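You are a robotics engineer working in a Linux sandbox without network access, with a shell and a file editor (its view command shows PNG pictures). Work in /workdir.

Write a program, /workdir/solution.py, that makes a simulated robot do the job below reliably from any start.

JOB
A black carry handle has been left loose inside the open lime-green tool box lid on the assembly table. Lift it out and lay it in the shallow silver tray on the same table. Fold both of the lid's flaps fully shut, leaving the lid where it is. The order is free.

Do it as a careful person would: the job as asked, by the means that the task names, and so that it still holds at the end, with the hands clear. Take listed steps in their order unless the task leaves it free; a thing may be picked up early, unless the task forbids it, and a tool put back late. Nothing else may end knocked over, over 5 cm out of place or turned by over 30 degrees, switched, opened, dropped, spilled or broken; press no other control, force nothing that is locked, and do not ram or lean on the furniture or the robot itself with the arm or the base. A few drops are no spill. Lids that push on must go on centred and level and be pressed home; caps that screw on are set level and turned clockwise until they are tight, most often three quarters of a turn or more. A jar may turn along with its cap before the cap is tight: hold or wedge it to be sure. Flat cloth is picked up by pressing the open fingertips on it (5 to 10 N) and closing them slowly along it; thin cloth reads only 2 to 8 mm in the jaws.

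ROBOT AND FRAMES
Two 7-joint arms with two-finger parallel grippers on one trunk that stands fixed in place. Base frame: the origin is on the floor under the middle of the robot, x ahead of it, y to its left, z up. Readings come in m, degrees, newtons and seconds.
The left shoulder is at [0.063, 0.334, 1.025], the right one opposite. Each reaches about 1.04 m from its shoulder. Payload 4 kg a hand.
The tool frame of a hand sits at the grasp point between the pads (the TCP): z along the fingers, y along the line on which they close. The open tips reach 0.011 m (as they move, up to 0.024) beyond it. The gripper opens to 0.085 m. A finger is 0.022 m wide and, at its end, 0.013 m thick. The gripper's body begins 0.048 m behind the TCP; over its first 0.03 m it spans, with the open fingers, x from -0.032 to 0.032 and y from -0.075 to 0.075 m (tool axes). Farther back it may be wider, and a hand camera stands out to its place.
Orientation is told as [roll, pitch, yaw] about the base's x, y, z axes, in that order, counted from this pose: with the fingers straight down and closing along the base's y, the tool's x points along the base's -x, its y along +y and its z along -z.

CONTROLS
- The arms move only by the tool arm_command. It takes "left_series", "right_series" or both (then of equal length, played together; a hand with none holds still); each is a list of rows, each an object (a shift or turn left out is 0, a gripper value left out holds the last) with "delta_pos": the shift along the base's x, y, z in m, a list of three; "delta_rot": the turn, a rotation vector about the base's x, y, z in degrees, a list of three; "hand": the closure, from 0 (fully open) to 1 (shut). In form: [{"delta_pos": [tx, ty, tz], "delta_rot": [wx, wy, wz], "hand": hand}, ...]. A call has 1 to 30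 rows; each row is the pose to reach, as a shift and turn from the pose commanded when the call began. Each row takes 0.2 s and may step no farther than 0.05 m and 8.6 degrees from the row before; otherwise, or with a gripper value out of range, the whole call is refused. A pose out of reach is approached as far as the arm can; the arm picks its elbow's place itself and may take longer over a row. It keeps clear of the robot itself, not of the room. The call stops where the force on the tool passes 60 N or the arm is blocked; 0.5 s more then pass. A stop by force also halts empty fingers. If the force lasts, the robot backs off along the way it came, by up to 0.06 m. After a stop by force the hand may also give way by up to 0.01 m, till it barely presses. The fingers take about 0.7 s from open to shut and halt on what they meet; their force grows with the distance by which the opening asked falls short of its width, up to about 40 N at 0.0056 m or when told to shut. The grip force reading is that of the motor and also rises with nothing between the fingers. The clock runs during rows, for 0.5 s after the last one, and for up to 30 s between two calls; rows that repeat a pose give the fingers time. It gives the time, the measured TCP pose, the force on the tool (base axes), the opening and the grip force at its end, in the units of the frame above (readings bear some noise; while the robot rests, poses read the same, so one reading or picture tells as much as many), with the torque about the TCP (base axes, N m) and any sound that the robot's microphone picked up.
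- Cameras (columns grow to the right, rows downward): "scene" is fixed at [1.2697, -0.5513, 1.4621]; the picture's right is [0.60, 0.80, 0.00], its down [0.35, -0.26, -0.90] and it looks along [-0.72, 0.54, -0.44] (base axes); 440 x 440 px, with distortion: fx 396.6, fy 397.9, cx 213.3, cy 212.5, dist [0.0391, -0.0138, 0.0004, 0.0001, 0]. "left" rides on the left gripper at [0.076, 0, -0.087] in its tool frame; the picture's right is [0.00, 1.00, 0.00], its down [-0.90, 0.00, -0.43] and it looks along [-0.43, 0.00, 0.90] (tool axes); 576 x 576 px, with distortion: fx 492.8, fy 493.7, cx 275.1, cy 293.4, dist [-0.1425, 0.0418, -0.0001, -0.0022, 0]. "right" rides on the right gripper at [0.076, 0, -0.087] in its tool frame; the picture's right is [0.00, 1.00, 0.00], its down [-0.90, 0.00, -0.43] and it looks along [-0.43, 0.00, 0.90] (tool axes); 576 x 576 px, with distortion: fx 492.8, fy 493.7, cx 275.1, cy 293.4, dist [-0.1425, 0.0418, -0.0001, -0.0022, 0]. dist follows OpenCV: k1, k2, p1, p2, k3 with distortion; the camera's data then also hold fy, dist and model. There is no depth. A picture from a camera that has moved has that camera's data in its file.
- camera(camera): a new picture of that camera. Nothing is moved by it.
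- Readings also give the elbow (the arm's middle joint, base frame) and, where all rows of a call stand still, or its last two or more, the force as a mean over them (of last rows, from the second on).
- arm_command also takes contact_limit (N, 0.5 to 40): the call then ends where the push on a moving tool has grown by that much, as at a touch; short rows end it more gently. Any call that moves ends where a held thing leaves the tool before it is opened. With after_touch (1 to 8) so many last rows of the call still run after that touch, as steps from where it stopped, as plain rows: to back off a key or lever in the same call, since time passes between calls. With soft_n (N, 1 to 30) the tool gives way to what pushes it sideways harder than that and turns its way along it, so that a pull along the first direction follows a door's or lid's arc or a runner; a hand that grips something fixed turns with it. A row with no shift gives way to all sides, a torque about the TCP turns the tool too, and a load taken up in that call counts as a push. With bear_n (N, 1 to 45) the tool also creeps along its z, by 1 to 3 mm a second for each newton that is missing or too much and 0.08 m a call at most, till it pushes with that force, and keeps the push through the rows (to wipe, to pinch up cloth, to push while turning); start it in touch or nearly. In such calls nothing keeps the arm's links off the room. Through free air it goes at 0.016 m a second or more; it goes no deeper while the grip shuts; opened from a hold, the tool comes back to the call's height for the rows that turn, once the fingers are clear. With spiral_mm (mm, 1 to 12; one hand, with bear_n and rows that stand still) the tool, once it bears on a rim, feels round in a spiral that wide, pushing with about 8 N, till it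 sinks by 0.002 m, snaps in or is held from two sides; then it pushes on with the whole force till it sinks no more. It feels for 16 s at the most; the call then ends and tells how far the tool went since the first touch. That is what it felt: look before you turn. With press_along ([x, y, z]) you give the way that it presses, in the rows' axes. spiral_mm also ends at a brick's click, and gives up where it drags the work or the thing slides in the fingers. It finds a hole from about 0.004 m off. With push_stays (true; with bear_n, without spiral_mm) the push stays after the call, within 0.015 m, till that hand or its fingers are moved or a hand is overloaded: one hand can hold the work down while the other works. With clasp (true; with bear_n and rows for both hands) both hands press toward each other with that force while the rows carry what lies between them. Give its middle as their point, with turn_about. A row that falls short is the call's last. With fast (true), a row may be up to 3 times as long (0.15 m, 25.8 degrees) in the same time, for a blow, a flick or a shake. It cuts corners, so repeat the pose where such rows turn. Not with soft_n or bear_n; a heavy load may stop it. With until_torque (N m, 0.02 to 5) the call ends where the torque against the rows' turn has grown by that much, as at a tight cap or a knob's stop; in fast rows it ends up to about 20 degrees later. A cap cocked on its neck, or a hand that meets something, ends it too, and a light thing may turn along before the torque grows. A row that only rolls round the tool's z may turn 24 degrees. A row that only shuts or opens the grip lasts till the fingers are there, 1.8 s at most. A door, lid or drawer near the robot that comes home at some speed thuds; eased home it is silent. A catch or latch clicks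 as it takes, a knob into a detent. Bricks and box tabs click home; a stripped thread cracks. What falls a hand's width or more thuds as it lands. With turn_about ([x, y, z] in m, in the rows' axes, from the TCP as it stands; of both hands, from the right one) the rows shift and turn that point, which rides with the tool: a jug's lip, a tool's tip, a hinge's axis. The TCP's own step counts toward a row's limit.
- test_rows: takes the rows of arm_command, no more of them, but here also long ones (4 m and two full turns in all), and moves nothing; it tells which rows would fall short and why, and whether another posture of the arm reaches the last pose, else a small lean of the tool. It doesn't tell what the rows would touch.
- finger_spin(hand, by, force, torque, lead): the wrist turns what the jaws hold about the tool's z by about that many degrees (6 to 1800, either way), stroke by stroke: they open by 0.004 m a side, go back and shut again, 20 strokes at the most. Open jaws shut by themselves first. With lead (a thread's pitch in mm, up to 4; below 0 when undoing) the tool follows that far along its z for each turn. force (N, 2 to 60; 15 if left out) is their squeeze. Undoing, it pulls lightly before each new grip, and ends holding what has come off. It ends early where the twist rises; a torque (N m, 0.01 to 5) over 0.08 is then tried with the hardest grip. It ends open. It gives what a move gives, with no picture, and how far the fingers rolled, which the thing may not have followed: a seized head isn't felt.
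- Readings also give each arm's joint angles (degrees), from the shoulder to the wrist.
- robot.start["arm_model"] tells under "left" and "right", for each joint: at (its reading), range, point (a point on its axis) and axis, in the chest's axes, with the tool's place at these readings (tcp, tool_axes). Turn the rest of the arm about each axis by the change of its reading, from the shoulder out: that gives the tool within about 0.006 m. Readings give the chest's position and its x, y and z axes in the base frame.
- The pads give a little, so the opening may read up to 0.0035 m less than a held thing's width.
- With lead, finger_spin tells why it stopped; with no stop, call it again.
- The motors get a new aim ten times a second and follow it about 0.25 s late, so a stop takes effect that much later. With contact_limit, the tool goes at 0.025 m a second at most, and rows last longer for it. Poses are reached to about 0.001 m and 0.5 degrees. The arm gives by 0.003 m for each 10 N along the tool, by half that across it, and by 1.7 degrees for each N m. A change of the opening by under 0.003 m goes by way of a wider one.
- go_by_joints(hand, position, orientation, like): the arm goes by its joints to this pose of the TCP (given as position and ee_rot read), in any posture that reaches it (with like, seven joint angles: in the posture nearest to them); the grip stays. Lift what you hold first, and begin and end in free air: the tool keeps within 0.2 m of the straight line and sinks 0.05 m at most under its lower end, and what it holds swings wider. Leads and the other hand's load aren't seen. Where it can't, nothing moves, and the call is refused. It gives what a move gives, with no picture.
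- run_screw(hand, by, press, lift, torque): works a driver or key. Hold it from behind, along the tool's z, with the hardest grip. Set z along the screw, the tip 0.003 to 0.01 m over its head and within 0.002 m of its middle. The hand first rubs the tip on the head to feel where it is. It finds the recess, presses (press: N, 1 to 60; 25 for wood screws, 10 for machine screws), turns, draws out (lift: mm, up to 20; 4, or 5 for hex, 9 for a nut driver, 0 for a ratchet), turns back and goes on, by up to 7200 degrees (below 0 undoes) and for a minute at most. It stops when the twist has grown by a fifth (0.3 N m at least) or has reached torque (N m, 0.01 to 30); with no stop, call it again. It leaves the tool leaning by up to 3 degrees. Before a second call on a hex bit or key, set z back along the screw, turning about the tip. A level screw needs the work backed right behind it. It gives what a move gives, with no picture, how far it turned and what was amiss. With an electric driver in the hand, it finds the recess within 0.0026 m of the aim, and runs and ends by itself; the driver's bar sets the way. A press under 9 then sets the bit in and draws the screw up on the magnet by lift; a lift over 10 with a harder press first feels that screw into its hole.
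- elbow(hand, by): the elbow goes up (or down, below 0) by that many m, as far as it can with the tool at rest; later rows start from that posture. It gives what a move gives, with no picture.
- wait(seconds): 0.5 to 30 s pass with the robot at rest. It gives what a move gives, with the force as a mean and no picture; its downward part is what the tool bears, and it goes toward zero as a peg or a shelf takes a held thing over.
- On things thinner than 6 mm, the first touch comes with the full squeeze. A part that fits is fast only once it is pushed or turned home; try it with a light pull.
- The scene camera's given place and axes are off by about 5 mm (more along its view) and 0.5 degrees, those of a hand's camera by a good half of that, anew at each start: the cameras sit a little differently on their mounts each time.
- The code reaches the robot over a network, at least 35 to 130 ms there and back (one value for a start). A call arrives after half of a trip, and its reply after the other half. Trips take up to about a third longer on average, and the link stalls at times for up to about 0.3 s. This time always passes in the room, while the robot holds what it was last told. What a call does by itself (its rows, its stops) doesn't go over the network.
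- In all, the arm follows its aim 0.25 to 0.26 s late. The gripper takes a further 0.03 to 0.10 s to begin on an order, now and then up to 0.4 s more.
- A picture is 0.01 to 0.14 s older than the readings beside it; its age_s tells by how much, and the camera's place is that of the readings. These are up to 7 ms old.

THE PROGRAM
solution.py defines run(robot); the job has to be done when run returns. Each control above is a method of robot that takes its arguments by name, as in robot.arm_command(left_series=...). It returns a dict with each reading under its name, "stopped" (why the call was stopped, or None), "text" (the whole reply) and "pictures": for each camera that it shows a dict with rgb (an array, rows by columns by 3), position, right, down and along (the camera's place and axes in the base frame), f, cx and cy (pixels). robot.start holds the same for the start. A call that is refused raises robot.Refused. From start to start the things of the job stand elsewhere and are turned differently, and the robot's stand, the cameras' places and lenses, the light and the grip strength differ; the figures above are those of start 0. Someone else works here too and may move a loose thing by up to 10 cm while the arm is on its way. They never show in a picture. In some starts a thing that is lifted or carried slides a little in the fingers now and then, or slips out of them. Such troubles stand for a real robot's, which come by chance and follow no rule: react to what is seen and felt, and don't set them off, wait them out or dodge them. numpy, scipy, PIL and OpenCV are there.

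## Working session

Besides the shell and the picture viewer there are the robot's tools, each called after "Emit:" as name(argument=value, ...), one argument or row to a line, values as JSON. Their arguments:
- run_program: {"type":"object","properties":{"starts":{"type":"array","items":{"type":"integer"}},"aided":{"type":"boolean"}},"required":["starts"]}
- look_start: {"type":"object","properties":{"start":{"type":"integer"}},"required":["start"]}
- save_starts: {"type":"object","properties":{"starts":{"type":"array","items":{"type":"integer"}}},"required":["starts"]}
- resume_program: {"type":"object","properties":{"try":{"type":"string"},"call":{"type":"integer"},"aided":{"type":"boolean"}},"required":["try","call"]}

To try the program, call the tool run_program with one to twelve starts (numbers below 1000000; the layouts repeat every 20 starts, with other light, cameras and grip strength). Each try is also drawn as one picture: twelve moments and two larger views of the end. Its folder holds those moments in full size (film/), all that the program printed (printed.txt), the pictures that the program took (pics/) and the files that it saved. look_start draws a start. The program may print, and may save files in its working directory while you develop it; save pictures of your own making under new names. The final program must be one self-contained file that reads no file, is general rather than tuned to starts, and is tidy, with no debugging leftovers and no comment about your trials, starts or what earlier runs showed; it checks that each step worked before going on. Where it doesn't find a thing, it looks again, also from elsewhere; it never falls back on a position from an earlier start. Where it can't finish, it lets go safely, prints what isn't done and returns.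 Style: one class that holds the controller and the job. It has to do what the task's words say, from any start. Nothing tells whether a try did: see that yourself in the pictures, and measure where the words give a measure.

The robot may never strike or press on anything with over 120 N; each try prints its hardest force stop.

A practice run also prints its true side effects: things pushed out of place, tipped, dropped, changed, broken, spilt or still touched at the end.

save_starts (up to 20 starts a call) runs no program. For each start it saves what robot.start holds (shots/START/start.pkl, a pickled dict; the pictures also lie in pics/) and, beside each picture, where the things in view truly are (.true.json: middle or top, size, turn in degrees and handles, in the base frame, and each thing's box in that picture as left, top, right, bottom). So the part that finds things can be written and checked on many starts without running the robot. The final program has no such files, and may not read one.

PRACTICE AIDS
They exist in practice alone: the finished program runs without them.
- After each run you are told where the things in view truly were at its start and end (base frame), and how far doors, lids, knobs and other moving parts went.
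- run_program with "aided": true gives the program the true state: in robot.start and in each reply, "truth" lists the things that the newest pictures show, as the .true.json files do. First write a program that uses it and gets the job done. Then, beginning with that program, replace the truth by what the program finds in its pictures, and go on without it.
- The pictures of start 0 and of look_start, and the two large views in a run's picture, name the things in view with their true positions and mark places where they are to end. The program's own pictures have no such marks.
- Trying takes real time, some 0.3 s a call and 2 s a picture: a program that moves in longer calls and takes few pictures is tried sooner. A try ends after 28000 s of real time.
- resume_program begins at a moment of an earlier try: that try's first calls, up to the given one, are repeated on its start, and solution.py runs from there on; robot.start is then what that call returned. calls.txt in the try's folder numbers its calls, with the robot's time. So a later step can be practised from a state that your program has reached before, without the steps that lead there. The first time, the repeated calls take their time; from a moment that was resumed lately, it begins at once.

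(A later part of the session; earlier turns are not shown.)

```bash
cd /workdir; ./lg 067 175 | sed -n '1,400p' | awk '/#8[5-9] |#9[0-9] |#10[0-9] |#11[0-9] /' | head -60; echo; ls runs/067_start175; sed -n '90,102p' runs/067_start175/calls.txt | cut -c1-400; cat dev/dbg.py
```

```text
#87 v28 find_handle -> P[-0.1395,0.45,0.8635,90.0,0.0,13.3] q=0.62 TRUE [-0.1386,0.4501,0.864] yaw 103.0 tilt 94 [29s]
#87 v28 plan_transfer  [14s]
#87 v28 tow -> False 
   #95 t=287.8 left stop=F T[-0.133,0.421,0.9,-81,-9,47] F=[-0.3,0.6,0.1]
#97 v29 drag -> True 
#97 v29 shift_clear -> True  [24s]
#101 v29 take_posture 
#104 v30 find_tray P[-0.0402,0.7766,0.854,0.0,0.0,106.9] TRUE [-0.0402,0.775,0.858] yaw -73.0 tilt 0
#108 v32 find_handle -> P[-0.1338,0.4639,0.8635,90.0,0.1,13.5] q=0.61 TRUE [-0.1336,0.4641,0.864] yaw 103.0 tilt 94
#108 v32 plan_transfer  [11s]
#108 v32 tow -> False 
#108 v32 drag -> False 
#108 v32 tow -> False 
#115 v33 confirm_handle q=0.53 TRUE [-0.1336,0.4641,0.864] yaw 103.0 tilt 94
#115 v33 drag -> True 
#115 v33 shift_clear -> True  [32s]

calls.txt
film
film.png
log.txt
pics
printed.txt
solution.py
views.pkl
90 281.7 s arm_command
91 282.7 s arm_command
92 284.0 s arm_command
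93 284.1 s camera
94 286.3 s arm_command
95 287.8 s arm_command
96 294.3 s arm_command
97 296.1 s arm_command
98 300.8 s arm_command
99 307.4 s arm_command
100 310.9 s arm_command
101 312.3 s go_by_joints
102 315.3 s arm_command

# ---------------------------------------------------------------- development harness
import pickle, time, functools
VERBOSE = True
LOG = []
def fmt(job, v, tool=True):
    if isinstance(v, np.ndarray) and v.shape == (4, 4):
        L = np.eye(4) if job.station is None else job.station
        w = np.linalg.inv(L) @ v
        if w[2, 2] < -0.5 and tool: return 'T' + str(np.round(w[:3, 3], 3).tolist() + np.round(coordinates(w)[3:]).astype(int).tolist())
        return 'P' + str(np.round(w[:3, 3], 4).tolist() + np.round(Rotation.from_matrix(w[:3, :3]).as_euler('xyz', degrees=True), 1).tolist())
    if isinstance(v, np.ndarray): return str(np.round(v, 3).tolist()) if v.size < 8 else 'arr'
    if isinstance(v, dict): return 'view%d' % v['n'] if 'n' in v else '{' + ' '.join(f'{k}={fmt(job, x)}' for k, x in v.items() if k != 'handle') + '}'
    if isinstance(v, (list, tuple)): return '(' + ','.join(fmt(job, x, tool) for x in v) + ')'
    if isinstance(v, float): return '%.3f' % v
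    return str(v)
class Dev(ToolBoxJob):
    truth = {}; views = []; calls = 0
    def call(self, control, **a):
        r = super().call(control, **a); Dev.calls += 1
        for t in r.get('truth') or []: self.truth[t['name']] = t
        heard = [l for l in r['text'].split('\n') if 'heard' in l or 'out of reach' in l]
        if r.get('stopped') or heard:
            h = 'left' if 'left_series' in a else 'right'
            LOG.append(f"   #{Dev.calls} t={r['t']} {h} stop={str(r.get('stopped')).split('): ')[-1][:22]} {heard} {fmt(self, self.tool(h))} F={r[h + '_ft_force']}")
        return r
    def shoot(self, hand):
        self.last = super().shoot(hand); return self.last
    def picture(self, hand):
        v = super().picture(hand); v['n'] = len(self.views)
        self.views.append(dict(shot=dict(self.last, rgb=cv2.imencode('.jpg', self.last['rgb'], [cv2.IMWRITE_JPEG_QUALITY, 97])[1]), camera=v['camera'], free=np.packbits(v['free'] > 0.5), truth=dict(self.truth), lid=self.lid, tray=self.tray, flaps=dict(self.flaps), tool=self.tool(hand), hand=hand, opening=self.opening(hand)))
        return v
    def tr(self, name):
        t = self.truth.get(name)
        if not t: return ''
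        p = np.array(t.get('centre', t.get('top'))); p = placed(np.linalg.inv(self.station), [p])[0]
        return f" TRUE {p.round(4).tolist()} yaw {t['yaw']} tilt {t.get('tilt')}"
def traced(name):
    f = getattr(ToolBoxJob, name)
    def g(self, *a, **k):
        t = time.process_time(); r = f(self, *a, **k)
        extra = ''
        if name == 'fit_any_way_up':
            if len(a[0]) == 1: return r
            self.q = r[1]
            if r[1] > 0.5: return r
        if name in ('find_handle', 'confirm_handle'): extra = f'q={self.q:.2f}' + self.tr('carry handle')
        if name == 'find_tray': extra = fmt(self, self.tray) + self.tr('weighing tray')
        if name == 'find_lid':
            extra = f"{self.lid[:2, 3].round(4)} {np.degrees(self.lid[1, 0]):.2f} {fmt(self, list(self.flaps.values()))}"
            l, q = self.truth.get('left flap of lid number one'), self.truth.get('right flap of lid number one')
            if l and q: extra += f" TRUE {(np.array(l['pivot']) + q['pivot'])[:2] / 2} {l['now']} {q['now']}"
        if name == 'better_places': LOG.append(f'better_places n={len(r[0])} best={r[1].min(initial=99):.1f} [{time.process_time() - t:.0f}s]'); return r
        if name == 'way_out': LOG.append(f'way_out {r and len(r)}'); return r
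        if name == 'take_posture' and Dev.calls < 6: return r
        if name == 'travel' and r: return r
        if name == 'look_at' and r: return r
        args = fmt(self, a) if name in ('travel', 'look_at', 'set_opening', 'spot_handle', 'flap_is_shut') else ''
        if name == 'set_opening' and a[1] > 0: return r
        LOG.append(f"#{Dev.calls} v{len(self.views)} {name}{args} -> {fmt(self, r, 'handle' not in name and 'fit' not in name)} {extra} [{time.process_time() - t:.0f}s]")
        return r
    setattr(Dev, name, g)
for _n in 'find_lid find_tray find_handle spot_handle confirm_handle plan_transfer pick deliver travel look_at set_opening flap_is_shut shift_clear tow drag better_places take_posture way_out track_tray fit_any_way_up'.split(): traced(_n)
_fit = ToolBoxJob.fit_handle
def _fh(self, views, guess, spread, reaches):
    r = _fit(self, views, guess, spread, reaches)
    self.q = r[1]
    return r
Dev.fit_handle = _fh
def run(robot):
    job = Dev(robot)
    try:
        job.run()
    finally:
        LOG.append(f"end t={job.state['t']} calls={Dev.calls} undone={list(job.undone)} cpu={time.process_time():.0f}")
        open('log.txt', 'w').write('\n'.join(LOG) + '\n'); pickle.dump(job.views, open('views.pkl', 'wb'))

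_pd = ToolBoxJob.plan_drag
def _plan_drag(self, hand, handle, shifts, costs):
    p = _pd(self, hand, handle, shifts, costs)
    if p is not None: LOG.append(f'  dragplan n={len(p)} {fmt(self, p[0])} {fmt(self, p[1])} {fmt(self, p[-1])}')
    return p
Dev.plan_drag = _plan_drag
_fo = ToolBoxJob.follow
def _follow2(self, hand, poses, guard=None, openings=None, **o):
    r = _fo(self, hand, poses, guard, openings, **o)
    if guard == 12: LOG.append(f"  dragged {r} from {fmt(self, poses[0])} to {fmt(self, self.tool(hand))} F={self.state[hand + '_ft_force']}")
    return r
Dev.follow = _follow2
```

```bash
cd /workdir; grep -n "drag\|take_posture\|find_handle\|DROP\|stop=\|out of reach" runs/067_start175/log.txt | tail -32 | cut -c1-260; echo ----; grep -n "drag\|take_posture\|find_handle\|DROP\|out of reach" runs/067_start181/log.txt | tail -24 | cut -c1-260
```

```text
5:#21 v7 find_handle -> P[-0.0633, 0.0744, 0.9702, 0.1, 0.1, -0.2] q=0.79 TRUE [-0.0631, 0.074, 0.97] yaw -90.0 tilt 0 [8s]
11:#33 v12 find_handle -> P[-0.07, 0.1048, 0.9704, 0.1, -0.0, -2.1] q=0.77 TRUE [-0.0691, 0.104, 0.97] yaw -92.0 tilt 0 [8s]
15:  dragplan n=17 T[-0.07, 0.097, 1.017, -92, -1, 15] T[-0.05, 0.094, 1.017, -92, -1, 15] T[-0.072, 0.059, 1.017, -92, -1, 15]
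18:   #39 t=104.1 right stop=the force on the tool  [] T[-0.069, 0.095, 1.017, -92, 0, 15] F=[0.7, -0.6, -0.4]
19:#43 v13 drag -> True  [4s]
23:#52 v17 find_handle -> P[-0.0751, 0.0797, 0.9704, -0.0, 0.1, -0.6] q=0.82 TRUE [-0.0741, 0.079, 0.97] yaw -91.0 tilt 0 [8s]
29:   #61 t=166.0 right stop=None ['heard: thud'] T[-0.16, 0.253, 1.092, 0, 0, 19] F=[0.1, 0.1, 0.4]
30:DROP right at P[-0.1612, 0.2503, 1.0851, -5.3, -0.5, 0.1]
42:#87 v28 find_handle -> P[-0.1395, 0.45, 0.8635, 90.0, 0.0, 13.3] q=0.62 TRUE [-0.1386, 0.4501, 0.864] yaw 103.0 tilt 94 [29s]
46:  dragplan n=31 T[-0.133, 0.422, 0.901, -81, -8, 47] T[-0.115, 0.425, 0.901, -81, -8, 47] T[-0.17, 0.366, 0.902, -79, -10, 41]
49:   #95 t=287.8 left stop=the force on the tool  [] T[-0.133, 0.421, 0.9, -81, -9, 47] F=[-0.3, 0.6, 0.1]
50:#97 v29 drag -> True  [4s]
53:#101 v29 take_posture -> None  [0s]
57:#108 v32 find_handle -> P[-0.1338, 0.4639, 0.8635, 90.0, 0.1, 13.5] q=0.61 TRUE [-0.1336, 0.4641, 0.864] yaw 103.0 tilt 94 [4s]
61:#108 v32 drag -> False  [5s]
63:  dragplan n=31 T[-0.189, 0.418, 0.9, -80, 28, 46] T[-0.208, 0.411, 0.9, -80, 28, 46] T[-0.174, 0.356, 0.902, -78, 25, 30]
66:#115 v33 drag -> True  [4s]
71:#125 v36 find_handle -> P[-0.1342, 0.464, 0.8635, 90.0, 0.0, 13.5] q=0.63 TRUE [-0.1336, 0.4641, 0.864] yaw 103.0 tilt 94 [5s]
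74:#125 v36 drag -> False  [4s]
76:  dragplan n=29 T[-0.189, 0.418, 0.9, -80, 28, 46] T[-0.208, 0.411, 0.9, -80, 28, 46] T[-0.175, 0.356, 0.902, -78, 25, 30]
79:   #132 t=458.0 right stop=the force on the tool  [] T[-0.189, 0.418, 0.9, -80, 28, 46] F=[1.2, -0.3, 1.0]
80:#134 v36 drag -> True  [4s]
82:#138 v36 take_posture -> None  [0s]
86:#145 v39 find_handle -> P[-0.1476, 0.4765, 0.8635, 90.0, 0.1, 12.8] q=0.54 TRUE [-0.1466, 0.4751, 0.864] yaw 96.0 tilt 94 [5s]
89:#145 v39 drag -> False  [4s]
91:#145 v39 drag -> False  [3s]
95:   #157 t=564.0 right stop=None ['heard: thud'] T[-0.004, 0.03, 1.014, 0, -12, 33] F=[0.4, -0.1, 0.6]
97:   #161 t=574.4 right stop=the force on the tool  [] T[-0.033, 0.053, 1.015, 0, -10, 0] F=[0.5, -0.3, 0.5]
101:   #177 t=615.6 right stop=the force on the tool  [] T[-0.033, -0.048, 1.015, 0, -10, 0] F=[-1.1, -0.7, 0.1]
114:   #200 t=680.3 left stop=None ["left hand out of reach, approached as far as the arm can: row 7 (row 7: the arm would meet the robot's body; short by 0.009 m and 2.0 degrees)"] T[-0.52, 0.345, 1.012, 0, -42, 0] F=[-0.7, 0.2, -0.1]
----
1:   #1 t=1.1 left stop=None ['left hand out of reach, approached as far as the arm can: row 2 (row 2: joint 6 at its end (1 is at the shoulder); short by 0.019 m and 0.0 degrees)'] T[0.458, 0.038, 1.225, 180, 0, 0] F=[0.3, 0.1, -0.8]
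6:#21 v7 find_handle -> P[-0.0624, 0.0742, 0.9701, 0.0, -0.0, -0.1] q=0.77 TRUE [-0.0621, 0.0744, 0.97] yaw -90.0 tilt 0 [7s]
13:DROP right at P[-0.158, 0.2497, 1.124, -0.0, 0.2, 0.2]
19:#40 v12 find_handle -> P[-0.1613, 0.2671, 0.8712, 179.7, 0.0, 8.3] q=0.75 TRUE [-0.1609, 0.2675, 0.871] yaw 98.0 tilt 180 [8s]
27:DROP left at P[-0.1122, 0.4311, 1.1927, 174.4, -21.3, 14.5]
33:#58 v17 find_handle -> P[-0.037, 0.2378, 0.9037, -175.9, 25.5, 96.8] q=0.66 TRUE [-0.037, 0.2374, 0.903] yaw 4.0 tilt 152 [8s]
41:DROP left at P[-0.1296, 0.398, 1.1915, 175.9, -11.6, 49.4]
47:#81 v22 find_handle -> P[-0.1247, 0.2143, 0.871, -180.0, -0.0, 2.9] q=0.67 TRUE [-0.125, 0.2145, 0.871] yaw 93.0 tilt 180 [6s]
56:DROP left at P[-0.103, 0.3083, 1.038, 179.7, -11.8, 5.9]
62:#100 v27 find_handle -> P[-0.0883, 0.4603, 0.8635, -89.9, 0.1, 138.3] q=0.67 TRUE [-0.0877, 0.4604, 0.865] yaw 58.0 tilt 94 [4s]
66:  dragplan n=31 T[-0.054, 0.401, 0.901, -27, -33, 47] T[-0.056, 0.399, 0.901, -27, -33, 46] T[-0.096, 0.354, 0.903, -35, -24, 31]
70:#109 v28 drag -> True  [5s]
72:#112 v28 take_posture -> None  [0s]
76:#119 v31 find_handle -> P[-0.0908, 0.4586, 0.8635, -89.9, 0.0, 139.9] q=0.79 TRUE [-0.0907, 0.4584, 0.864] yaw 57.0 tilt 94 [6s]
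79:  dragplan n=31 T[-0.055, 0.4, 0.901, -26, -32, 48] T[-0.056, 0.399, 0.901, -26, -32, 47] T[-0.095, 0.352, 0.903, -33, -24, 31]
83:#127 v32 drag -> True  [5s]
85:#130 v32 take_posture -> None  [0s]
89:#137 v35 find_handle -> P[-0.1081, 0.4361, 0.871, 179.9, -0.0, 145.7] q=0.82 TRUE [-0.1078, 0.4365, 0.871] yaw 56.0 tilt 180 [6s]
98:DROP left at P[-0.0856, 0.3736, 1.1772, -122.9, 11.4, -119.0]
104:#158 v40 find_handle -> P[-0.0629, 0.3362, 0.8636, -89.9, 0.1, -1.6] q=0.64 TRUE [-0.0629, 0.3364, 0.864] yaw -92.0 tilt 94 [5s]
110:DROP left at P[-0.0911, 0.3141, 0.9904, -90.0, -4.9, -2.1]
116:#178 v45 find_handle -> P[-0.0952, 0.324, 0.8635, -90.2, -0.1, 6.2] q=0.57 TRUE [-0.0949, 0.3235, 0.864] yaw -84.0 tilt 94 [7s]
127:#199 v50 find_handle -> P[-0.2192, 0.7387, 0.8675, -90.0, -0.0, 23.6] q=0.70 TRUE [-0.2194, 0.7386, 0.868] yaw -66.0 tilt 94 [8s]
```

```bash
cd /workdir; cp dev/job.py dev/job_068.py; cp dev/job.py solution.py; python3 -c "import ast;ast.parse(open('solution.py').read())"; cmp dev/job.py solution.py && echo clean
```

```text
clean
```

Emit:
run_program(
  starts=[210,211,212,213,214,215,216,217,218,219,220,221],
)

```text
start 210: the program ran to its end; ended at 355 s after 131 calls; force stops 0; side effects: none; picture: runs/068_start210/film.png
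truly, at the start (base frame, m): carry handle middle [0.652, -0.255, 0.97], turned -90.0 degrees; weighing tray top [0.745, 0.493, 0.854], turned -40.0 degrees; left flap of lid number one middle [0.715, -0.205, 1.03], turned to 91.0 degrees (shut 0.0, open 98.0); right flap of lid number one middle [0.715, -0.453, 1.03], turned to 88.0 degrees (shut 0.0, open 98.0); left closing rod middle [0.548, -0.168, 0.981], turned to -0.0 degrees (shut 0.0, open 80.0); right closing rod middle [0.548, -0.493, 0.981], turned to -0.0 degrees (shut 0.0, open 80.0); right press ram middle [0.678, 0.164, 0.948], slid to 0.0 (shut 0.0, open 0.05); tool box lid number one middle [0.714, -0.329, 0.967], turned -90.0 degrees
truly, at the end (base frame, m): carry handle middle [0.748, 0.495, 0.875], turned -130.0 degrees; weighing tray top [0.745, 0.493, 0.854], turned -40.0 degrees; left flap of lid number one middle [0.715, -0.251, 0.986], turned to -0.0 degrees (shut 0.0, open 98.0); right flap of lid number one middle [0.715, -0.41, 0.986], turned to -0.0 degrees (shut 0.0, open 98.0); left closing rod middle [0.548, -0.168, 0.981], turned to -0.0 degrees (shut 0.0, open 80.0); right closing rod middle [0.548, -0.493, 0.981], turned to -0.0 degrees (shut 0.0, open 80.0); tool box lid number one middle [0.714, -0.33, 0.967], turned -90.0 degrees
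truly, parts that move: left flap of lid number one turns from 0 (shut) to 98 (open) degrees: 91 at the start, -0 to 91 on the way, -0 at the end; right flap of lid number one turns from 0 (shut) to 98 (open) degrees: 88 at the start, -0 to 88 on the way, -0 at the end; left closing rod turns from 0 (shut) to 80 (open) degrees: -0 at the start, -0 to -0 on the way, -0 at the end; right closing rod turns from 0 (shut) to 80 (open) degrees: -0 at the start, -0 to -0 on the way, -0 at the end; right press ram slides from 0 (shut) to 50 (open) mm: 0 at the start, 0 to 0 on the way, 0 at the end; left press ram slides from 0 (shut) to 50 (open) mm: 0 at the start, 0 to 0 on the way, 0 at the end
Done.

start 211: the program ran to its end; ended at 253 s after 99 calls; force stops 0; side effects: none; picture: runs/068_start211/film.png
truly, at the start (base frame, m): carry handle middle [0.69, -0.155, 0.97], turned -90.0 degrees; weighing tray top [0.735, 0.584, 0.854], turned 175.0 degrees; left flap of lid number one middle [0.753, -0.105, 1.03], turned to 91.0 degrees (shut 0.0, open 98.0); right flap of lid number one middle [0.753, -0.353, 1.03], turned to 88.0 degrees (shut 0.0, open 98.0); left closing rod middle [0.598, -0.068, 0.981], turned to -0.0 degrees (shut 0.0, open 80.0); right closing rod middle [0.598, -0.393, 0.981], turned to -0.0 degrees (shut 0.0, open 80.0)
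truly, at the end (base frame, m): carry handle middle [0.737, 0.585, 0.875], turned -95.0 degrees; weighing tray top [0.735, 0.584, 0.854], turned 175.0 degrees; left flap of lid number one middle [0.753, -0.151, 0.986], turned to -0.0 degrees (shut 0.0, open 98.0); right flap of lid number one middle [0.753, -0.31, 0.986], turned to -0.0 degrees (shut 0.0, open 98.0); right closing rod middle [0.598, -0.393, 0.981], turned to -0.0 degrees (shut 0.0, open 80.0); left closing rod middle [0.598, -0.068, 0.981], turned to -0.0 degrees (shut 0.0, open 80.0); tool box lid number one middle [0.752, -0.23, 0.967], turned -90.0 degrees
truly, parts that move: left flap of lid number one turns from 0 (shut) to 98 (open) degrees: 91 at the start, -0 to 91 on the way, -0 at the end; right flap of lid number one turns from 0 (shut) to 98 (open) degrees: 88 at the start, -0 to 88 on the way, -0 at the end; left closing rod turns from 0 (shut) to 80 (open) degrees: -0 at the start, -0 to -0 on the way, -0 at the end; right closing rod turns from 0 (shut) to 80 (open) degrees: -0 at the start, -0 to -0 on the way, -0 at the end; left press ram slides from 0 (shut) to 50 (open) mm: 0 at the start, 0 to 0 on the way, 0 at the end; right press ram slides from 0 (shut) to 50 (open) mm: 0 at the start, 0 to 0 on the way, 0 at the end
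Done.

start 212: the program ran to its end; ended at 361 s after 133 calls; force stops 0; side effects: none; picture: runs/068_start212/film.png
truly, at the start (base frame, m): carry handle middle [0.64, -0.255, 0.97], turned -90.0 degrees; left flap of lid number one middle [0.703, -0.205, 1.03], turned to 91.0 degrees (shut 0.0, open 98.0); right flap of lid number one middle [0.703, -0.453, 1.03], turned to 88.0 degrees (shut 0.0, open 98.0); left closing rod middle [0.548, -0.168, 0.981], turned to -0.0 degrees (shut 0.0, open 80.0); right closing rod middle [0.548, -0.493, 0.981], turned to -0.0 degrees (shut 0.0, open 80.0); right press ram middle [0.678, 0.164, 0.948], slid to 0.0 (shut 0.0, open 0.05); tool box lid number one middle [0.702, -0.329, 0.967], turned -90.0 degrees
truly, at the end (base frame, m): carry handle middle [0.384, 0.429, 0.875], turned -107.0 degrees; weighing tray top [0.385, 0.428, 0.854], turned -18.0 degrees; left flap of lid number one middle [0.704, -0.249, 0.986], turned to -0.0 degrees (shut 0.0, open 98.0); right flap of lid number one middle [0.704, -0.409, 0.986], turned to -0.0 degrees (shut 0.0, open 98.0); left closing rod middle [0.548, -0.168, 0.981], turned to -0.0 degrees (shut 0.0, open 80.0); right closing rod middle [0.548, -0.493, 0.981], turned to -0.0 degrees (shut 0.0, open 80.0); tool box lid number one middle [0.702, -0.328, 0.967], turned -90.0 degrees; weighing tray middle [0.385, 0.428, 0.858], turned -18.0 degrees
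truly, parts that move: left flap of lid number one turns from 0 (shut) to 98 (open) degrees: 91 at the start, -0 to 95.2 on the way, -0 at the end; right flap of lid number one turns from 0 (shut) to 98 (open) degrees: 88 at the start, -0 to 88.1 on the way, -0 at the end; left closing rod turns from 0 (shut) to 80 (open) degrees: -0 at the start, -0 to -0 on the way, -0 at the end; right closing rod turns from 0 (shut) to 80 (open) degrees: -0 at the start, -0 to -0 on the way, -0 at the end; right press ram slides from 0 (shut) to 50 (open) mm: 0 at the start, 0 to 0 on the way, 0 at the end; left press ram slides from 0 (shut) to 50 (open) mm: 0 at the start, 0 to 0 on the way, 0 at the end
Done.

start 213: the program ran to its end; ended at 247 s after 98 calls; force stops 0; side effects: none; picture: runs/068_start213/film.png
truly, at the start (base frame, m): carry handle middle [0.69, -0.255, 0.97], turned -90.0 degrees; weighing tray top [0.559, 0.51, 0.854], turned 141.0 degrees; left flap of lid number one middle [0.753, -0.205, 1.03], turned to 91.0 degrees (shut 0.0, open 98.0); right flap of lid number one middle [0.753, -0.453, 1.03], turned to 88.0 degrees (shut 0.0, open 98.0); left closing rod middle [0.598, -0.167, 0.981], turned to -0.0 degrees (shut 0.0, open 80.0); right closing rod middle [0.598, -0.493, 0.981], turned to -0.0 degrees (shut 0.0, open 80.0); right press ram middle [0.728, 0.164, 0.948], slid to 0.0 (shut 0.0, open 0.05)
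truly, at the end (base frame, m): carry handle middle [0.56, 0.514, 0.875], turned -128.0 degrees; weighing tray top [0.559, 0.51, 0.854], turned 141.0 degrees; left flap of lid number one middle [0.754, -0.25, 0.986], turned to -0.0 degrees (shut 0.0, open 98.0); right flap of lid number one middle [0.754, -0.41, 0.986], turned to -0.0 degrees (shut 0.0, open 98.0); left closing rod middle [0.598, -0.167, 0.981], turned to -0.0 degrees (shut 0.0, open 80.0); right closing rod middle [0.598, -0.493, 0.981], turned to -0.0 degrees (shut 0.0, open 80.0); tool box lid number one middle [0.752, -0.329, 0.967], turned -90.0 degrees; weighing tray middle [0.559, 0.51, 0.858], turned 141.0 degrees
truly, parts that move: left flap of lid number one turns from 0 (shut) to 98 (open) degrees: 91 at the start, -0 to 91 on the way, -0 at the end; right flap of lid number one turns from 0 (shut) to 98 (open) degrees: 88 at the start, -0 to 88 on the way, -0 at the end; left closing rod turns from 0 (shut) to 80 (open) degrees: -0 at the start, -0 to -0 on the way, -0 at the end; right closing rod turns from 0 (shut) to 80 (open) degrees: -0 at the start, -0 to -0 on the way, -0 at the end; right press ram slides from 0 (shut) to 50 (open) mm: 0 at the start, 0 to 0 on the way, 0 at the end; left press ram slides from 0 (shut) to 50 (open) mm: 0 at the start, 0 to 0 on the way, 0 at the end
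Done.

start 214: the program ran to its end; ended at 251 s after 99 calls; force stops 0; side effects: none; picture: runs/068_start214/film.png
truly, at the start (base frame, m): carry handle middle [0.69, -0.205, 0.97], turned -90.0 degrees; weighing tray top [0.615, 0.514, 0.854], turned -149.0 degrees; left flap of lid number one middle [0.753, -0.155, 1.03], turned to 91.0 degrees (shut 0.0, open 98.0); right flap of lid number one middle [0.753, -0.403, 1.03], turned to 88.0 degrees (shut 0.0, open 98.0); left closing rod middle [0.598, -0.117, 0.981], turned to -0.0 degrees (shut 0.0, open 80.0); right closing rod middle [0.598, -0.443, 0.981], turned to -0.0 degrees (shut 0.0, open 80.0); tool box lid number one middle [0.752, -0.279, 0.967], turned -90.0 degrees
truly, at the end (base frame, m): carry handle middle [0.617, 0.514, 0.875], turned -59.0 degrees; weighing tray top [0.615, 0.514, 0.854], turned -149.0 degrees; left flap of lid number one middle [0.754, -0.2, 0.986], turned to -0.0 degrees (shut 0.0, open 98.0); right flap of lid number one middle [0.754, -0.359, 0.986], turned to -0.0 degrees (shut 0.0, open 98.0); right closing rod middle [0.598, -0.443, 0.981], turned to -0.0 degrees (shut 0.0, open 80.0); left closing rod middle [0.598, -0.117, 0.981], turned to -0.0 degrees (shut 0.0, open 80.0); tool box lid number one middle [0.752, -0.279, 0.967], turned -90.0 degrees
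truly, parts that move: left flap of lid number one turns from 0 (shut) to 98 (open) degrees: 91 at the start, -0 to 91 on the way, -0 at the end; right flap of lid number one turns from 0 (shut) to 98 (open) degrees: 88 at the start, -0 to 88 on the way, -0 at the end; left closing rod turns from 0 (shut) to 80 (open) degrees: -0 at the start, -0 to -0 on the way, -0 at the end; right closing rod turns from 0 (shut) to 80 (open) degrees: -0 at the start, -0 to -0 on the way, -0 at the end; left press ram slides from 0 (shut) to 50 (open) mm: 0 at the start, 0 to 0 on the way, 0 at the end; right press ram slides from 0 (shut) to 50 (open) mm: 0 at the start, 0 to 0 on the way, 0 at the end
Done.

start 215: the program ran to its end; ended at 354 s after 131 calls; force stops 0; side effects: none; picture: runs/068_start215/film.png
truly, at the start (base frame, m): carry handle middle [0.627, -0.205, 0.97], turned -90.0 degrees; weighing tray top [0.649, 0.496, 0.854], turned -73.0 degrees; left flap of lid number one middle [0.692, -0.155, 1.03], turned to 91.1 degrees (shut 0.0, open 98.0); right flap of lid number one middle [0.692, -0.403, 1.03], turned to 88.0 degrees (shut 0.0, open 98.0); right closing rod middle [0.548, -0.443, 0.981], turned to -0.0 degrees (shut 0.0, open 80.0); left closing rod middle [0.548, -0.118, 0.981], turned to -0.0 degrees (shut 0.0, open 80.0); tool box lid number one middle [0.691, -0.279, 0.967], turned -90.0 degrees; right press ram middle [0.678, 0.214, 0.948], slid to 0.0 (shut 0.0, open 0.05)
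truly, at the end (base frame, m): carry handle middle [0.651, 0.494, 0.875], turned 17.0 degrees; weighing tray top [0.65, 0.496, 0.854], turned -73.0 degrees; left flap of lid number one middle [0.692, -0.199, 0.986], turned to -0.0 degrees (shut 0.0, open 98.0); right flap of lid number one middle [0.692, -0.359, 0.986], turned to -0.0 degrees (shut 0.0, open 98.0); right closing rod middle [0.548, -0.443, 0.981], turned to -0.0 degrees (shut 0.0, open 80.0); left closing rod middle [0.548, -0.118, 0.981], turned to -0.0 degrees (shut 0.0, open 80.0); tool box lid number one middle [0.69, -0.278, 0.967], turned -90.0 degrees; right press ram middle [0.678, 0.214, 0.948], slid to 0.0 (shut 0.0, open 0.05)
truly, parts that move: left flap of lid number one turns from 0 (shut) to 98 (open) degrees: 91.1 at the start, -0 to 91.1 on the way, -0 at the end; right flap of lid number one turns from 0 (shut) to 98 (open) degrees: 88 at the start, -0 to 88 on the way, -0 at the end; right closing rod turns from 0 (shut) to 80 (open) degrees: -0 at the start, -0 to -0 on the way, -0 at the end; left closing rod turns from 0 (shut) to 80 (open) degrees: -0 at the start, -0 to -0 on the way, -0 at the end; right press ram slides from 0 (shut) to 50 (open) mm: 0 at the start, 0 to 0 on the way, 0 at the end; left press ram slides from 0 (shut) to 50 (open) mm: 0 at the start, 0 to 0 on the way, 0 at the end
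Done.

start 216: the program ran to its end; ended at 536 s after 167 calls; force stops 0; side effects: none; picture: runs/068_start216/film.png
truly, at the start (base frame, m): carry handle middle [0.64, -0.255, 0.97], turned -90.0 degrees; left flap of lid number one middle [0.703, -0.205, 1.03], turned to 91.0 degrees (shut 0.0, open 98.0); right flap of lid number one middle [0.703, -0.453, 1.03], turned to 88.0 degrees (shut 0.0, open 98.0); left closing rod middle [0.548, -0.167, 0.981], turned to -0.0 degrees (shut 0.0, open 80.0); right press ram middle [0.678, 0.164, 0.948], slid to 0.0 (shut 0.0, open 0.05); right closing rod middle [0.548, -0.493, 0.981], turned to -0.0 degrees (shut 0.0, open 80.0)
truly, at the end (base frame, m): carry handle middle [0.673, 0.554, 0.875], turned -107.0 degrees; weighing tray top [0.67, 0.557, 0.854], turned 172.0 degrees; left flap of lid number one middle [0.703, -0.25, 0.986], turned to -0.0 degrees (shut 0.0, open 98.0); right flap of lid number one middle [0.703, -0.409, 0.986], turned to -0.0 degrees (shut 0.0, open 98.0); left closing rod middle [0.548, -0.167, 0.981], turned to -0.0 degrees (shut 0.0, open 80.0); right closing rod middle [0.548, -0.493, 0.981], turned to -0.0 degrees (shut 0.0, open 80.0); tool box lid number one middle [0.702, -0.329, 0.967], turned -90.0 degrees
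truly, parts that move: left flap of lid number one turns from 0 (shut) to 98 (open) degrees: 91 at the start, -0 to 91 on the way, -0 at the end; right flap of lid number one turns from 0 (shut) to 98 (open) degrees: 88 at the start, -0 to 88 on the way, -0 at the end; left closing rod turns from 0 (shut) to 80 (open) degrees: -0 at the start, -0 to -0 on the way, -0 at the end; right press ram slides from 0 (shut) to 50 (open) mm: 0 at the start, 0 to 0 on the way, 0 at the end; right closing rod turns from 0 (shut) to 80 (open) degrees: -0 at the start, -0 to -0 on the way, -0 at the end; left press ram slides from 0 (shut) to 50 (open) mm: 0 at the start, 0 to 0 on the way, 0 at the end
Done.

start 217: the program ran to its end; ended at 361 s after 130 calls; force stops 0; side effects: none; picture: runs/068_start217/film.png
truly, at the start (base frame, m): carry handle middle [0.64, -0.205, 0.97], turned -90.0 degrees; weighing tray top [0.74, 0.417, 0.854], turned 0.0 degrees; left flap of lid number one middle [0.703, -0.155, 1.03], turned to 91.0 degrees (shut 0.0, open 98.0); right flap of lid number one middle [0.703, -0.403, 1.03], turned to 88.0 degrees (shut 0.0, open 98.0); right closing rod middle [0.548, -0.443, 0.981], turned to -0.0 degrees (shut 0.0, open 80.0); left closing rod middle [0.548, -0.118, 0.981], turned to -0.0 degrees (shut 0.0, open 80.0); tool box lid number one middle [0.702, -0.279, 0.967], turned -90.0 degrees; right press ram middle [0.678, 0.214, 0.948], slid to 0.0 (shut 0.0, open 0.05)
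truly, at the end (base frame, m): carry handle middle [0.743, 0.418, 0.875], turned -91.0 degrees; weighing tray top [0.74, 0.417, 0.854], turned 0.0 degrees; left flap of lid number one middle [0.704, -0.201, 0.986], turned to -0.0 degrees (shut 0.0, open 98.0); right flap of lid number one middle [0.704, -0.36, 0.986], turned to -0.0 degrees (shut 0.0, open 98.0); right closing rod middle [0.548, -0.443, 0.981], turned to -0.0 degrees (shut 0.0, open 80.0); left closing rod middle [0.548, -0.118, 0.981], turned to -0.0 degrees (shut 0.0, open 80.0); tool box lid number one middle [0.702, -0.279, 0.967], turned -90.0 degrees; right press ram middle [0.678, 0.214, 0.948], slid to 0.0 (shut 0.0, open 0.05)
truly, parts that move: left flap of lid number one turns from 0 (shut) to 98 (open) degrees: 91 at the start, -0 to 91.1 on the way, -0 at the end; right flap of lid number one turns from 0 (shut) to 98 (open) degrees: 88 at the start, -0 to 88 on the way, -0 at the end; right closing rod turns from 0 (shut) to 80 (open) degrees: -0 at the start, -0 to -0 on the way, -0 at the end; left closing rod turns from 0 (shut) to 80 (open) degrees: -0 at the start, -0 to -0 on the way, -0 at the end; right press ram slides from 0 (shut) to 50 (open) mm: 0 at the start, 0 to 0 on the way, 0 at the end; left press ram slides from 0 (shut) to 50 (open) mm: 0 at the start, 0 to 0 on the way, 0 at the end
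Done.

start 218: the program ran to its end; ended at 265 s after 99 calls; force stops 0; side effects: none; picture: runs/068_start218/film.png
truly, at the start (base frame, m): carry handle middle [0.69, -0.205, 0.97], turned -90.0 degrees; weighing tray top [0.771, 0.363, 0.854], turned 20.0 degrees; left flap of lid number one middle [0.753, -0.155, 1.03], turned to 91.0 degrees (shut 0.0, open 98.0); right flap of lid number one middle [0.753, -0.403, 1.03], turned to 88.0 degrees (shut 0.0, open 98.0); left closing rod middle [0.598, -0.118, 0.981], turned to -0.0 degrees (shut 0.0, open 80.0)
truly, at the end (base frame, m): carry handle middle [0.771, 0.363, 0.875], turned -70.0 degrees; weighing tray top [0.771, 0.363, 0.854], turned 20.0 degrees; left flap of lid number one middle [0.753, -0.2, 0.986], turned to -0.0 degrees (shut 0.0, open 98.0); right flap of lid number one middle [0.753, -0.359, 0.986], turned to -0.0 degrees (shut 0.0, open 98.0); right closing rod middle [0.598, -0.443, 0.981], turned to -0.0 degrees (shut 0.0, open 80.0); left closing rod middle [0.598, -0.118, 0.981], turned to -0.0 degrees (shut 0.0, open 80.0); tool box lid number one middle [0.752, -0.278, 0.967], turned -90.0 degrees
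truly, parts that move: left flap of lid number one turns from 0 (shut) to 98 (open) degrees: 91 at the start, -0 to 91 on the way, -0 at the end; right flap of lid number one turns from 0 (shut) to 98 (open) degrees: 88 at the start, -0 to 88 on the way, -0 at the end; left closing rod turns from 0 (shut) to 80 (open) degrees: -0 at the start, -0 to -0 on the way, -0 at the end; right closing rod turns from 0 (shut) to 80 (open) degrees: -0 at the start, -0 to -0 on the way, -0 at the end; left press ram slides from 0 (shut) to 50 (open) mm: 0 at the start, 0 to 0 on the way, 0 at the end; right press ram slides from 0 (shut) to 50 (open) mm: 0 at the start, 0 to 0 on the way, 0 at the end
Done.

start 219: the program ran to its end; ended at 317 s after 120 calls; force stops 0; side effects: none; picture: runs/068_start219/film.png
truly, at the start (base frame, m): carry handle middle [0.59, -0.205, 0.97], turned -90.0 degrees; left flap of lid number one middle [0.653, -0.155, 1.03], turned to 91.0 degrees (shut 0.0, open 98.0); right flap of lid number one middle [0.653, -0.403, 1.03], turned to 88.0 degrees (shut 0.0, open 98.0); left closing rod middle [0.498, -0.117, 0.981], turned to -0.0 degrees (shut 0.0, open 80.0); right closing rod middle [0.498, -0.443, 0.981], turned to -0.0 degrees (shut 0.0, open 80.0); right press ram middle [0.628, 0.214, 0.948], slid to 0.0 (shut 0.0, open 0.05); tool box lid number one middle [0.652, -0.279, 0.967], turned -90.0 degrees
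truly, at the end (base frame, m): carry handle middle [0.592, 0.342, 0.868], turned 107.0 degrees; weighing tray top [0.593, 0.341, 0.854], turned -164.0 degrees; left flap of lid number one middle [0.653, -0.201, 0.986], turned to -0.0 degrees (shut 0.0, open 98.0); right flap of lid number one middle [0.653, -0.36, 0.986], turned to -0.0 degrees (shut 0.0, open 98.0); right closing rod middle [0.498, -0.443, 0.981], turned to -0.0 degrees (shut 0.0, open 80.0); left closing rod middle [0.498, -0.117, 0.981], turned to -0.0 degrees (shut 0.0, open 80.0); tool box lid number one middle [0.652, -0.28, 0.967], turned -90.0 degrees; right press ram middle [0.628, 0.214, 0.948], slid to 0.0 (shut 0.0, open 0.05); weighing tray middle [0.593, 0.341, 0.858], turned -164.0 degrees
truly, parts that move: left flap of lid number one turns from 0 (shut) to 98 (open) degrees: 91 at the start, -0 to 91 on the way, -0 at the end; right flap of lid number one turns from 0 (shut) to 98 (open) degrees: 88 at the start, -0 to 88 on the way, -0 at the end; left closing rod turns from 0 (shut) to 80 (open) degrees: -0 at the start, -0 to -0 on the way, -0 at the end; right closing rod turns from 0 (shut) to 80 (open) degrees: -0 at the start, -0 to -0 on the way, -0 at the end; right press ram slides from 0 (shut) to 50 (open) mm: 0 at the start, 0 to 0 on the way, 0 at the end; left press ram slides from 0 (shut) to 50 (open) mm: 0 at the start, 0 to 0 on the way, 0 at the end
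Done.

start 220: the program ran to its end; ended at 258 s after 100 calls; force stops 0; side effects: none; picture: runs/068_start220/film.png
truly, at the start (base frame, m): carry handle middle [0.64, -0.205, 0.97], turned -90.0 degrees; weighing tray top [0.624, 0.587, 0.854], turned -27.0 degrees; left flap of lid number one middle [0.703, -0.155, 1.03], turned to 91.0 degrees (shut 0.0, open 98.0); right flap of lid number one middle [0.703, -0.403, 1.03], turned to 88.0 degrees (shut 0.0, open 98.0); left closing rod middle [0.548, -0.118, 0.981], turned to -0.0 degrees (shut 0.0, open 80.0); right press ram middle [0.678, 0.214, 0.948], slid to 0.0 (shut 0.0, open 0.05); right closing rod middle [0.548, -0.443, 0.981], turned to -0.0 degrees (shut 0.0, open 80.0)
truly, at the end (base frame, m): carry handle middle [0.62, 0.573, 0.875], turned -117.0 degrees; weighing tray top [0.624, 0.587, 0.854], turned -27.0 degrees; left flap of lid number one middle [0.703, -0.2, 0.986], turned to -0.0 degrees (shut 0.0, open 98.0); right flap of lid number one middle [0.703, -0.359, 0.986], turned to -0.0 degrees (shut 0.0, open 98.0); right closing rod middle [0.548, -0.443, 0.981], turned to -0.0 degrees (shut 0.0, open 80.0); left closing rod middle [0.548, -0.118, 0.981], turned to -0.0 degrees (shut 0.0, open 80.0); tool box lid number one middle [0.702, -0.279, 0.967], turned -90.0 degrees; right press ram middle [0.678, 0.214, 0.948], slid to 0.0 (shut 0.0, open 0.05)
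truly, parts that move: left flap of lid number one turns from 0 (shut) to 98 (open) degrees: 91 at the start, -0 to 91 on the way, -0 at the end; right flap of lid number one turns from 0 (shut) to 98 (open) degrees: 88 at the start, -0 to 88 on the way, -0 at the end; left closing rod turns from 0 (shut) to 80 (open) degrees: -0 at the start, -0 to -0 on the way, -0 at the end; right press ram slides from 0 (shut) to 50 (open) mm: 0 at the start, 0 to 0 on the way, 0 at the end; right closing rod turns from 0 (shut) to 80 (open) degrees: -0 at the start, -0 to -0 on the way, -0 at the end; left press ram slides from 0 (shut) to 50 (open) mm: 0 at the start, 0 to 0 on the way, 0 at the end
Done.

start 221: the program ran to its end; ended at 259 s after 98 calls; force stops 0; side effects: none; picture: runs/068_start221/film.png
truly, at the start (base frame, m): carry handle middle [0.632, -0.205, 0.97], turned -90.0 degrees; weighing tray top [0.474, 0.46, 0.854], turned 24.0 degrees; left flap of lid number one middle [0.695, -0.155, 1.03], turned to 91.0 degrees (shut 0.0, open 98.0); right flap of lid number one middle [0.695, -0.403, 1.03], turned to 88.0 degrees (shut 0.0, open 98.0); left closing rod middle [0.548, -0.118, 0.981], turned to -0.0 degrees (shut 0.0, open 80.0); right closing rod middle [0.548, -0.443, 0.981], turned to -0.0 degrees (shut 0.0, open 80.0); right press ram middle [0.678, 0.214, 0.948], slid to 0.0 (shut 0.0, open 0.05)
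truly, at the end (base frame, m): carry handle middle [0.473, 0.461, 0.875], turned -66.0 degrees; weighing tray top [0.474, 0.46, 0.854], turned 24.0 degrees; left flap of lid number one middle [0.696, -0.201, 0.986], turned to -0.0 degrees (shut 0.0, open 98.0); right flap of lid number one middle [0.696, -0.36, 0.986], turned to -0.0 degrees (shut 0.0, open 98.0); right closing rod middle [0.548, -0.443, 0.981], turned to -0.0 degrees (shut 0.0, open 80.0); left closing rod middle [0.548, -0.118, 0.981], turned to -0.0 degrees (shut 0.0, open 80.0); tool box lid number one middle [0.694, -0.28, 0.967], turned -90.0 degrees; weighing tray middle [0.474, 0.46, 0.858], turned 24.0 degrees; right press ram middle [0.678, 0.214, 0.948], slid to 0.0 (shut 0.0, open 0.05)
truly, parts that move: left flap of lid number one turns from 0 (shut) to 98 (open) degrees: 91 at the start, -0 to 91 on the way, -0 at the end; right flap of lid number one turns from 0 (shut) to 98 (open) degrees: 88 at the start, -0 to 88 on the way, -0 at the end; left closing rod turns from 0 (shut) to 80 (open) degrees: -0 at the start, -0 to -0 on the way, -0 at the end; right closing rod turns from 0 (shut) to 80 (open) degrees: -0 at the start, -0 to -0 on the way, -0 at the end; right press ram slides from 0 (shut) to 50 (open) mm: 0 at the start, 0 to 0 on the way, 0 at the end; left press ram slides from 0 (shut) to 50 (open) mm: 0 at the start, 0 to 0 on the way, 0 at the end
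Done.
```

View /workdir/runs/068_start216/film.png

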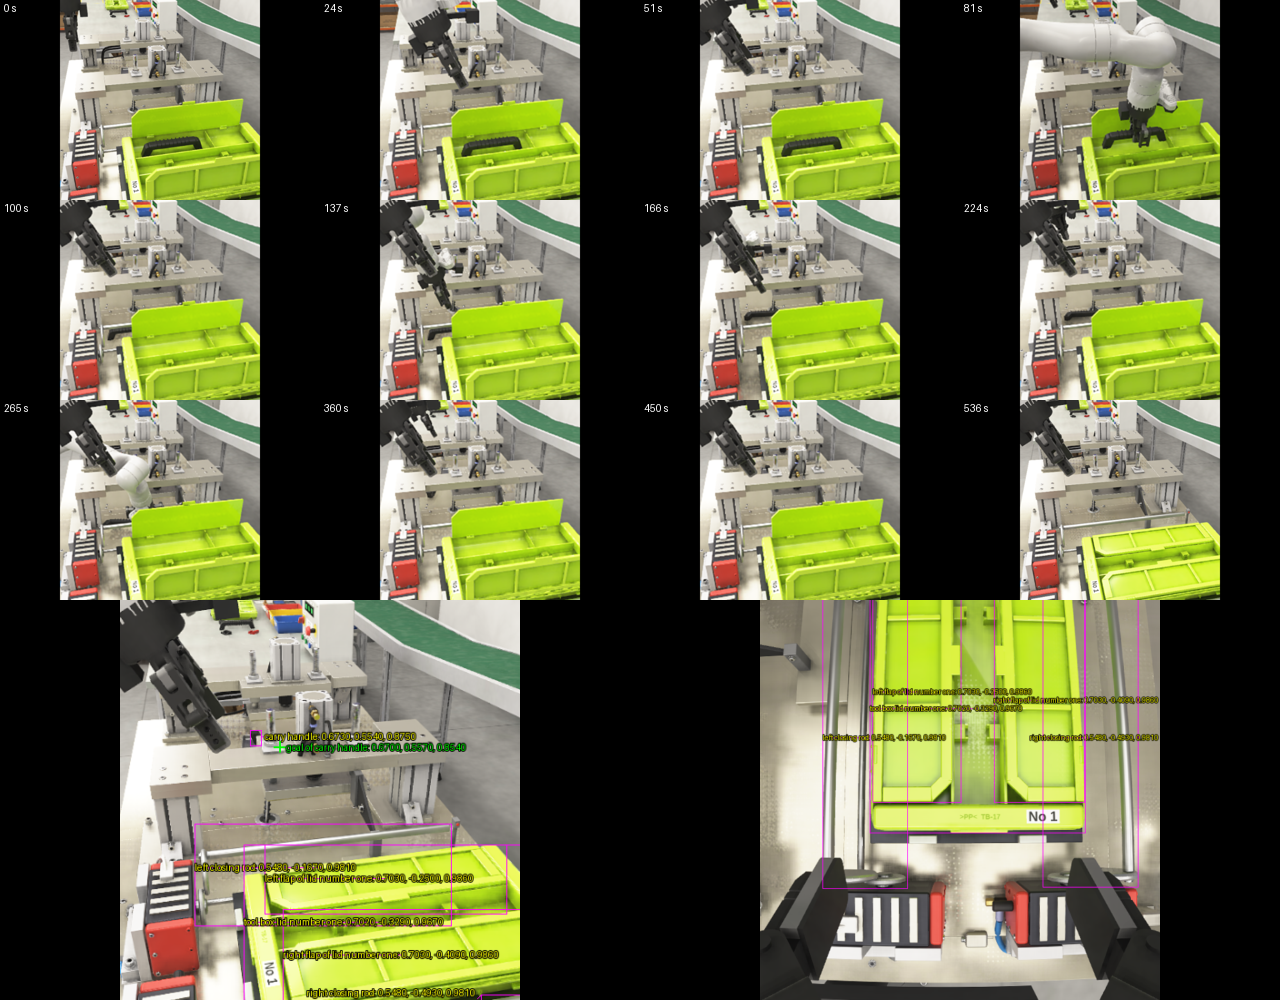

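View /workdir/runs/068_start219/film.png

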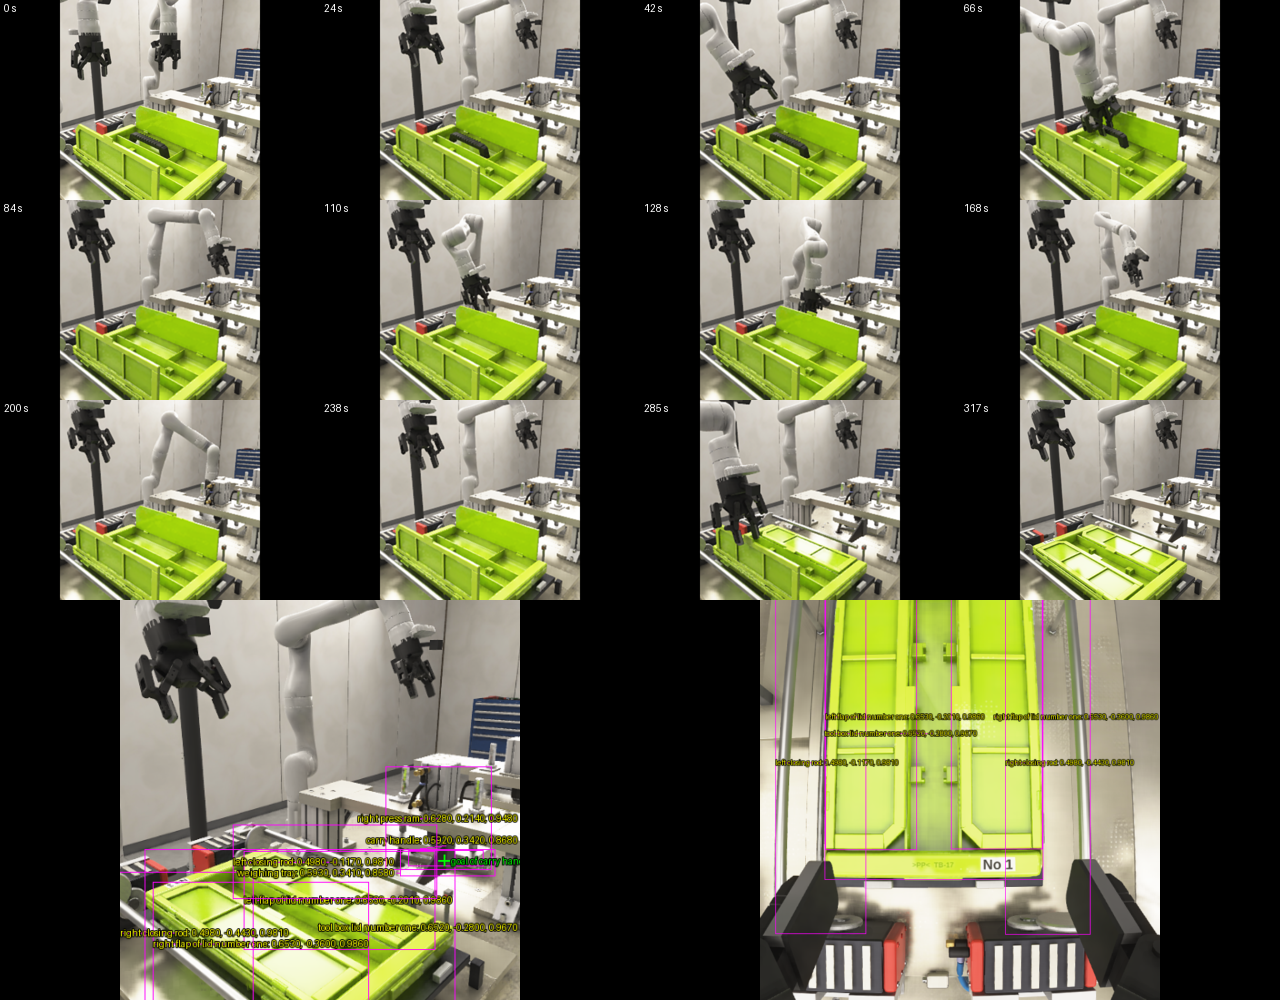

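```bash
cd /workdir; cat dev/sheet.py; for s in 210 211 212 213 214 215 216 217 218 219 220 221; do echo $s $(ls runs/068_start$s/pics | grep png | sed 's/_left.png/L/; s/_right.png/R/; s/_scene.png/S/' | tr '\n' ' '); done
```

```text
import sys,cv2,numpy as np,glob
run=sys.argv[1]; ims=[]
for n in sys.argv[2:]:
    f=glob.glob(f'/workdir/runs/{run}/pics/{int(n):03d}_*.png')[0]; im=cv2.resize(cv2.imread(f),(320,320),interpolation=cv2.INTER_AREA); cv2.putText(im,n,(5,20),0,0.7,(0,0,255),2); ims.append(im)
while len(ims)%4: ims.append(ims[0]*0)
cv2.imwrite('/workdir/v/a.png',np.vstack([np.hstack(ims[i:i+4]) for i in range(0,len(ims),4)]))
210 000L 000R 000S 004L 007R 009R 012R 014R 018L 020L 024R 027R 031R 035R 037R 040R 043R 049R 060R 062R 065R 067R 071R 074R 089L 093L 095L 099L 102L 115L 117L 120L 124R 127R 143R 145R
211 000L 000R 000S 004L 007R 009R 012R 014R 018L 020L 024R 027R 031R 035R 049L 052L 055L 059L 062L 078L 080L 083L 088R 090R 107R 109R
212 000L 000R 000S 004L 007R 009R 011R 014R 017L 020L 024R 026R 031R 035R 037R 040R 043R 049R 062R 064R 067R 069R 072R 077R 081R 094L 097L 099L 103L 106L 119L 121L 124L 128R 130R 147R 149R
213 000L 000R 000S 004L 007R 009R 012R 014R 018L 020L 024R 027R 031R 035R 049L 052L 055L 059L 063L 077L 079L 082L 087R 089R 106R 109R
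214 000L 000R 000S 004L 007R 009R 012R 014R 018L 021L 025R 028R 032R 036R 049L 052L 055L 059L 063L 078L 081L 083L 088R 090R 108R 110R
215 000L 000R 000S 004L 007R 009R 011R 014R 017L 020L 024R 027R 031R 035R 048L 051L 054L 058L 062L 071L 073L 076L 080L 084L 092L 094L 097L 101L 104L 115L 118L 120L 125R 127R 143R 145R
216 000L 000R 000S 004L 007R 009R 011R 014R 017L 020L 022L 025L 027L 031R 034R 038R 042R 058L 061L 064L 068L 071L 079L 082L 084L 087L 095L 110L 113L 115L 120L 123L 135L 137L 139L 143L 146L 158L 160L 162L 167R 169R 184R 186R
217 000L 000R 000S 004L 007R 009R 011R 014R 018L 020L 024R 027R 031R 035R 037R 040R 043R 049R 062R 064R 067R 069R 073R 076R 088L 091L 093L 097L 100L 115L 118L 120L 125R 127R 143R 145R
218 000L 000R 000S 004L 007R 009R 012R 014R 018L 021L 025R 028R 032R 036R 050L 053L 056L 060L 063L 079L 081L 084L 089R 091R 108R 111R
219 000L 000R 000S 004L 007R 009R 011R 014R 017L 020L 024R 027R 031R 035R 049L 052L 055L 060L 064L 073L 075L 078L 083L 087L 104L 106L 109L 113R 115R 132R 134R
220 000L 000R 000S 004L 007R 009R 011R 014R 017L 020L 024R 027R 031R 035R 051L 054L 057L 061L 064L 079L 081L 084L 089R 091R 108R 111R
221 000L 000R 000S 004L 007R 009R 011R 014R 018L 020L 024R 027R 031R 035R 048L 051L 054L 058L 062L 076L 078L 081L 086R 088R 105R 108R
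```

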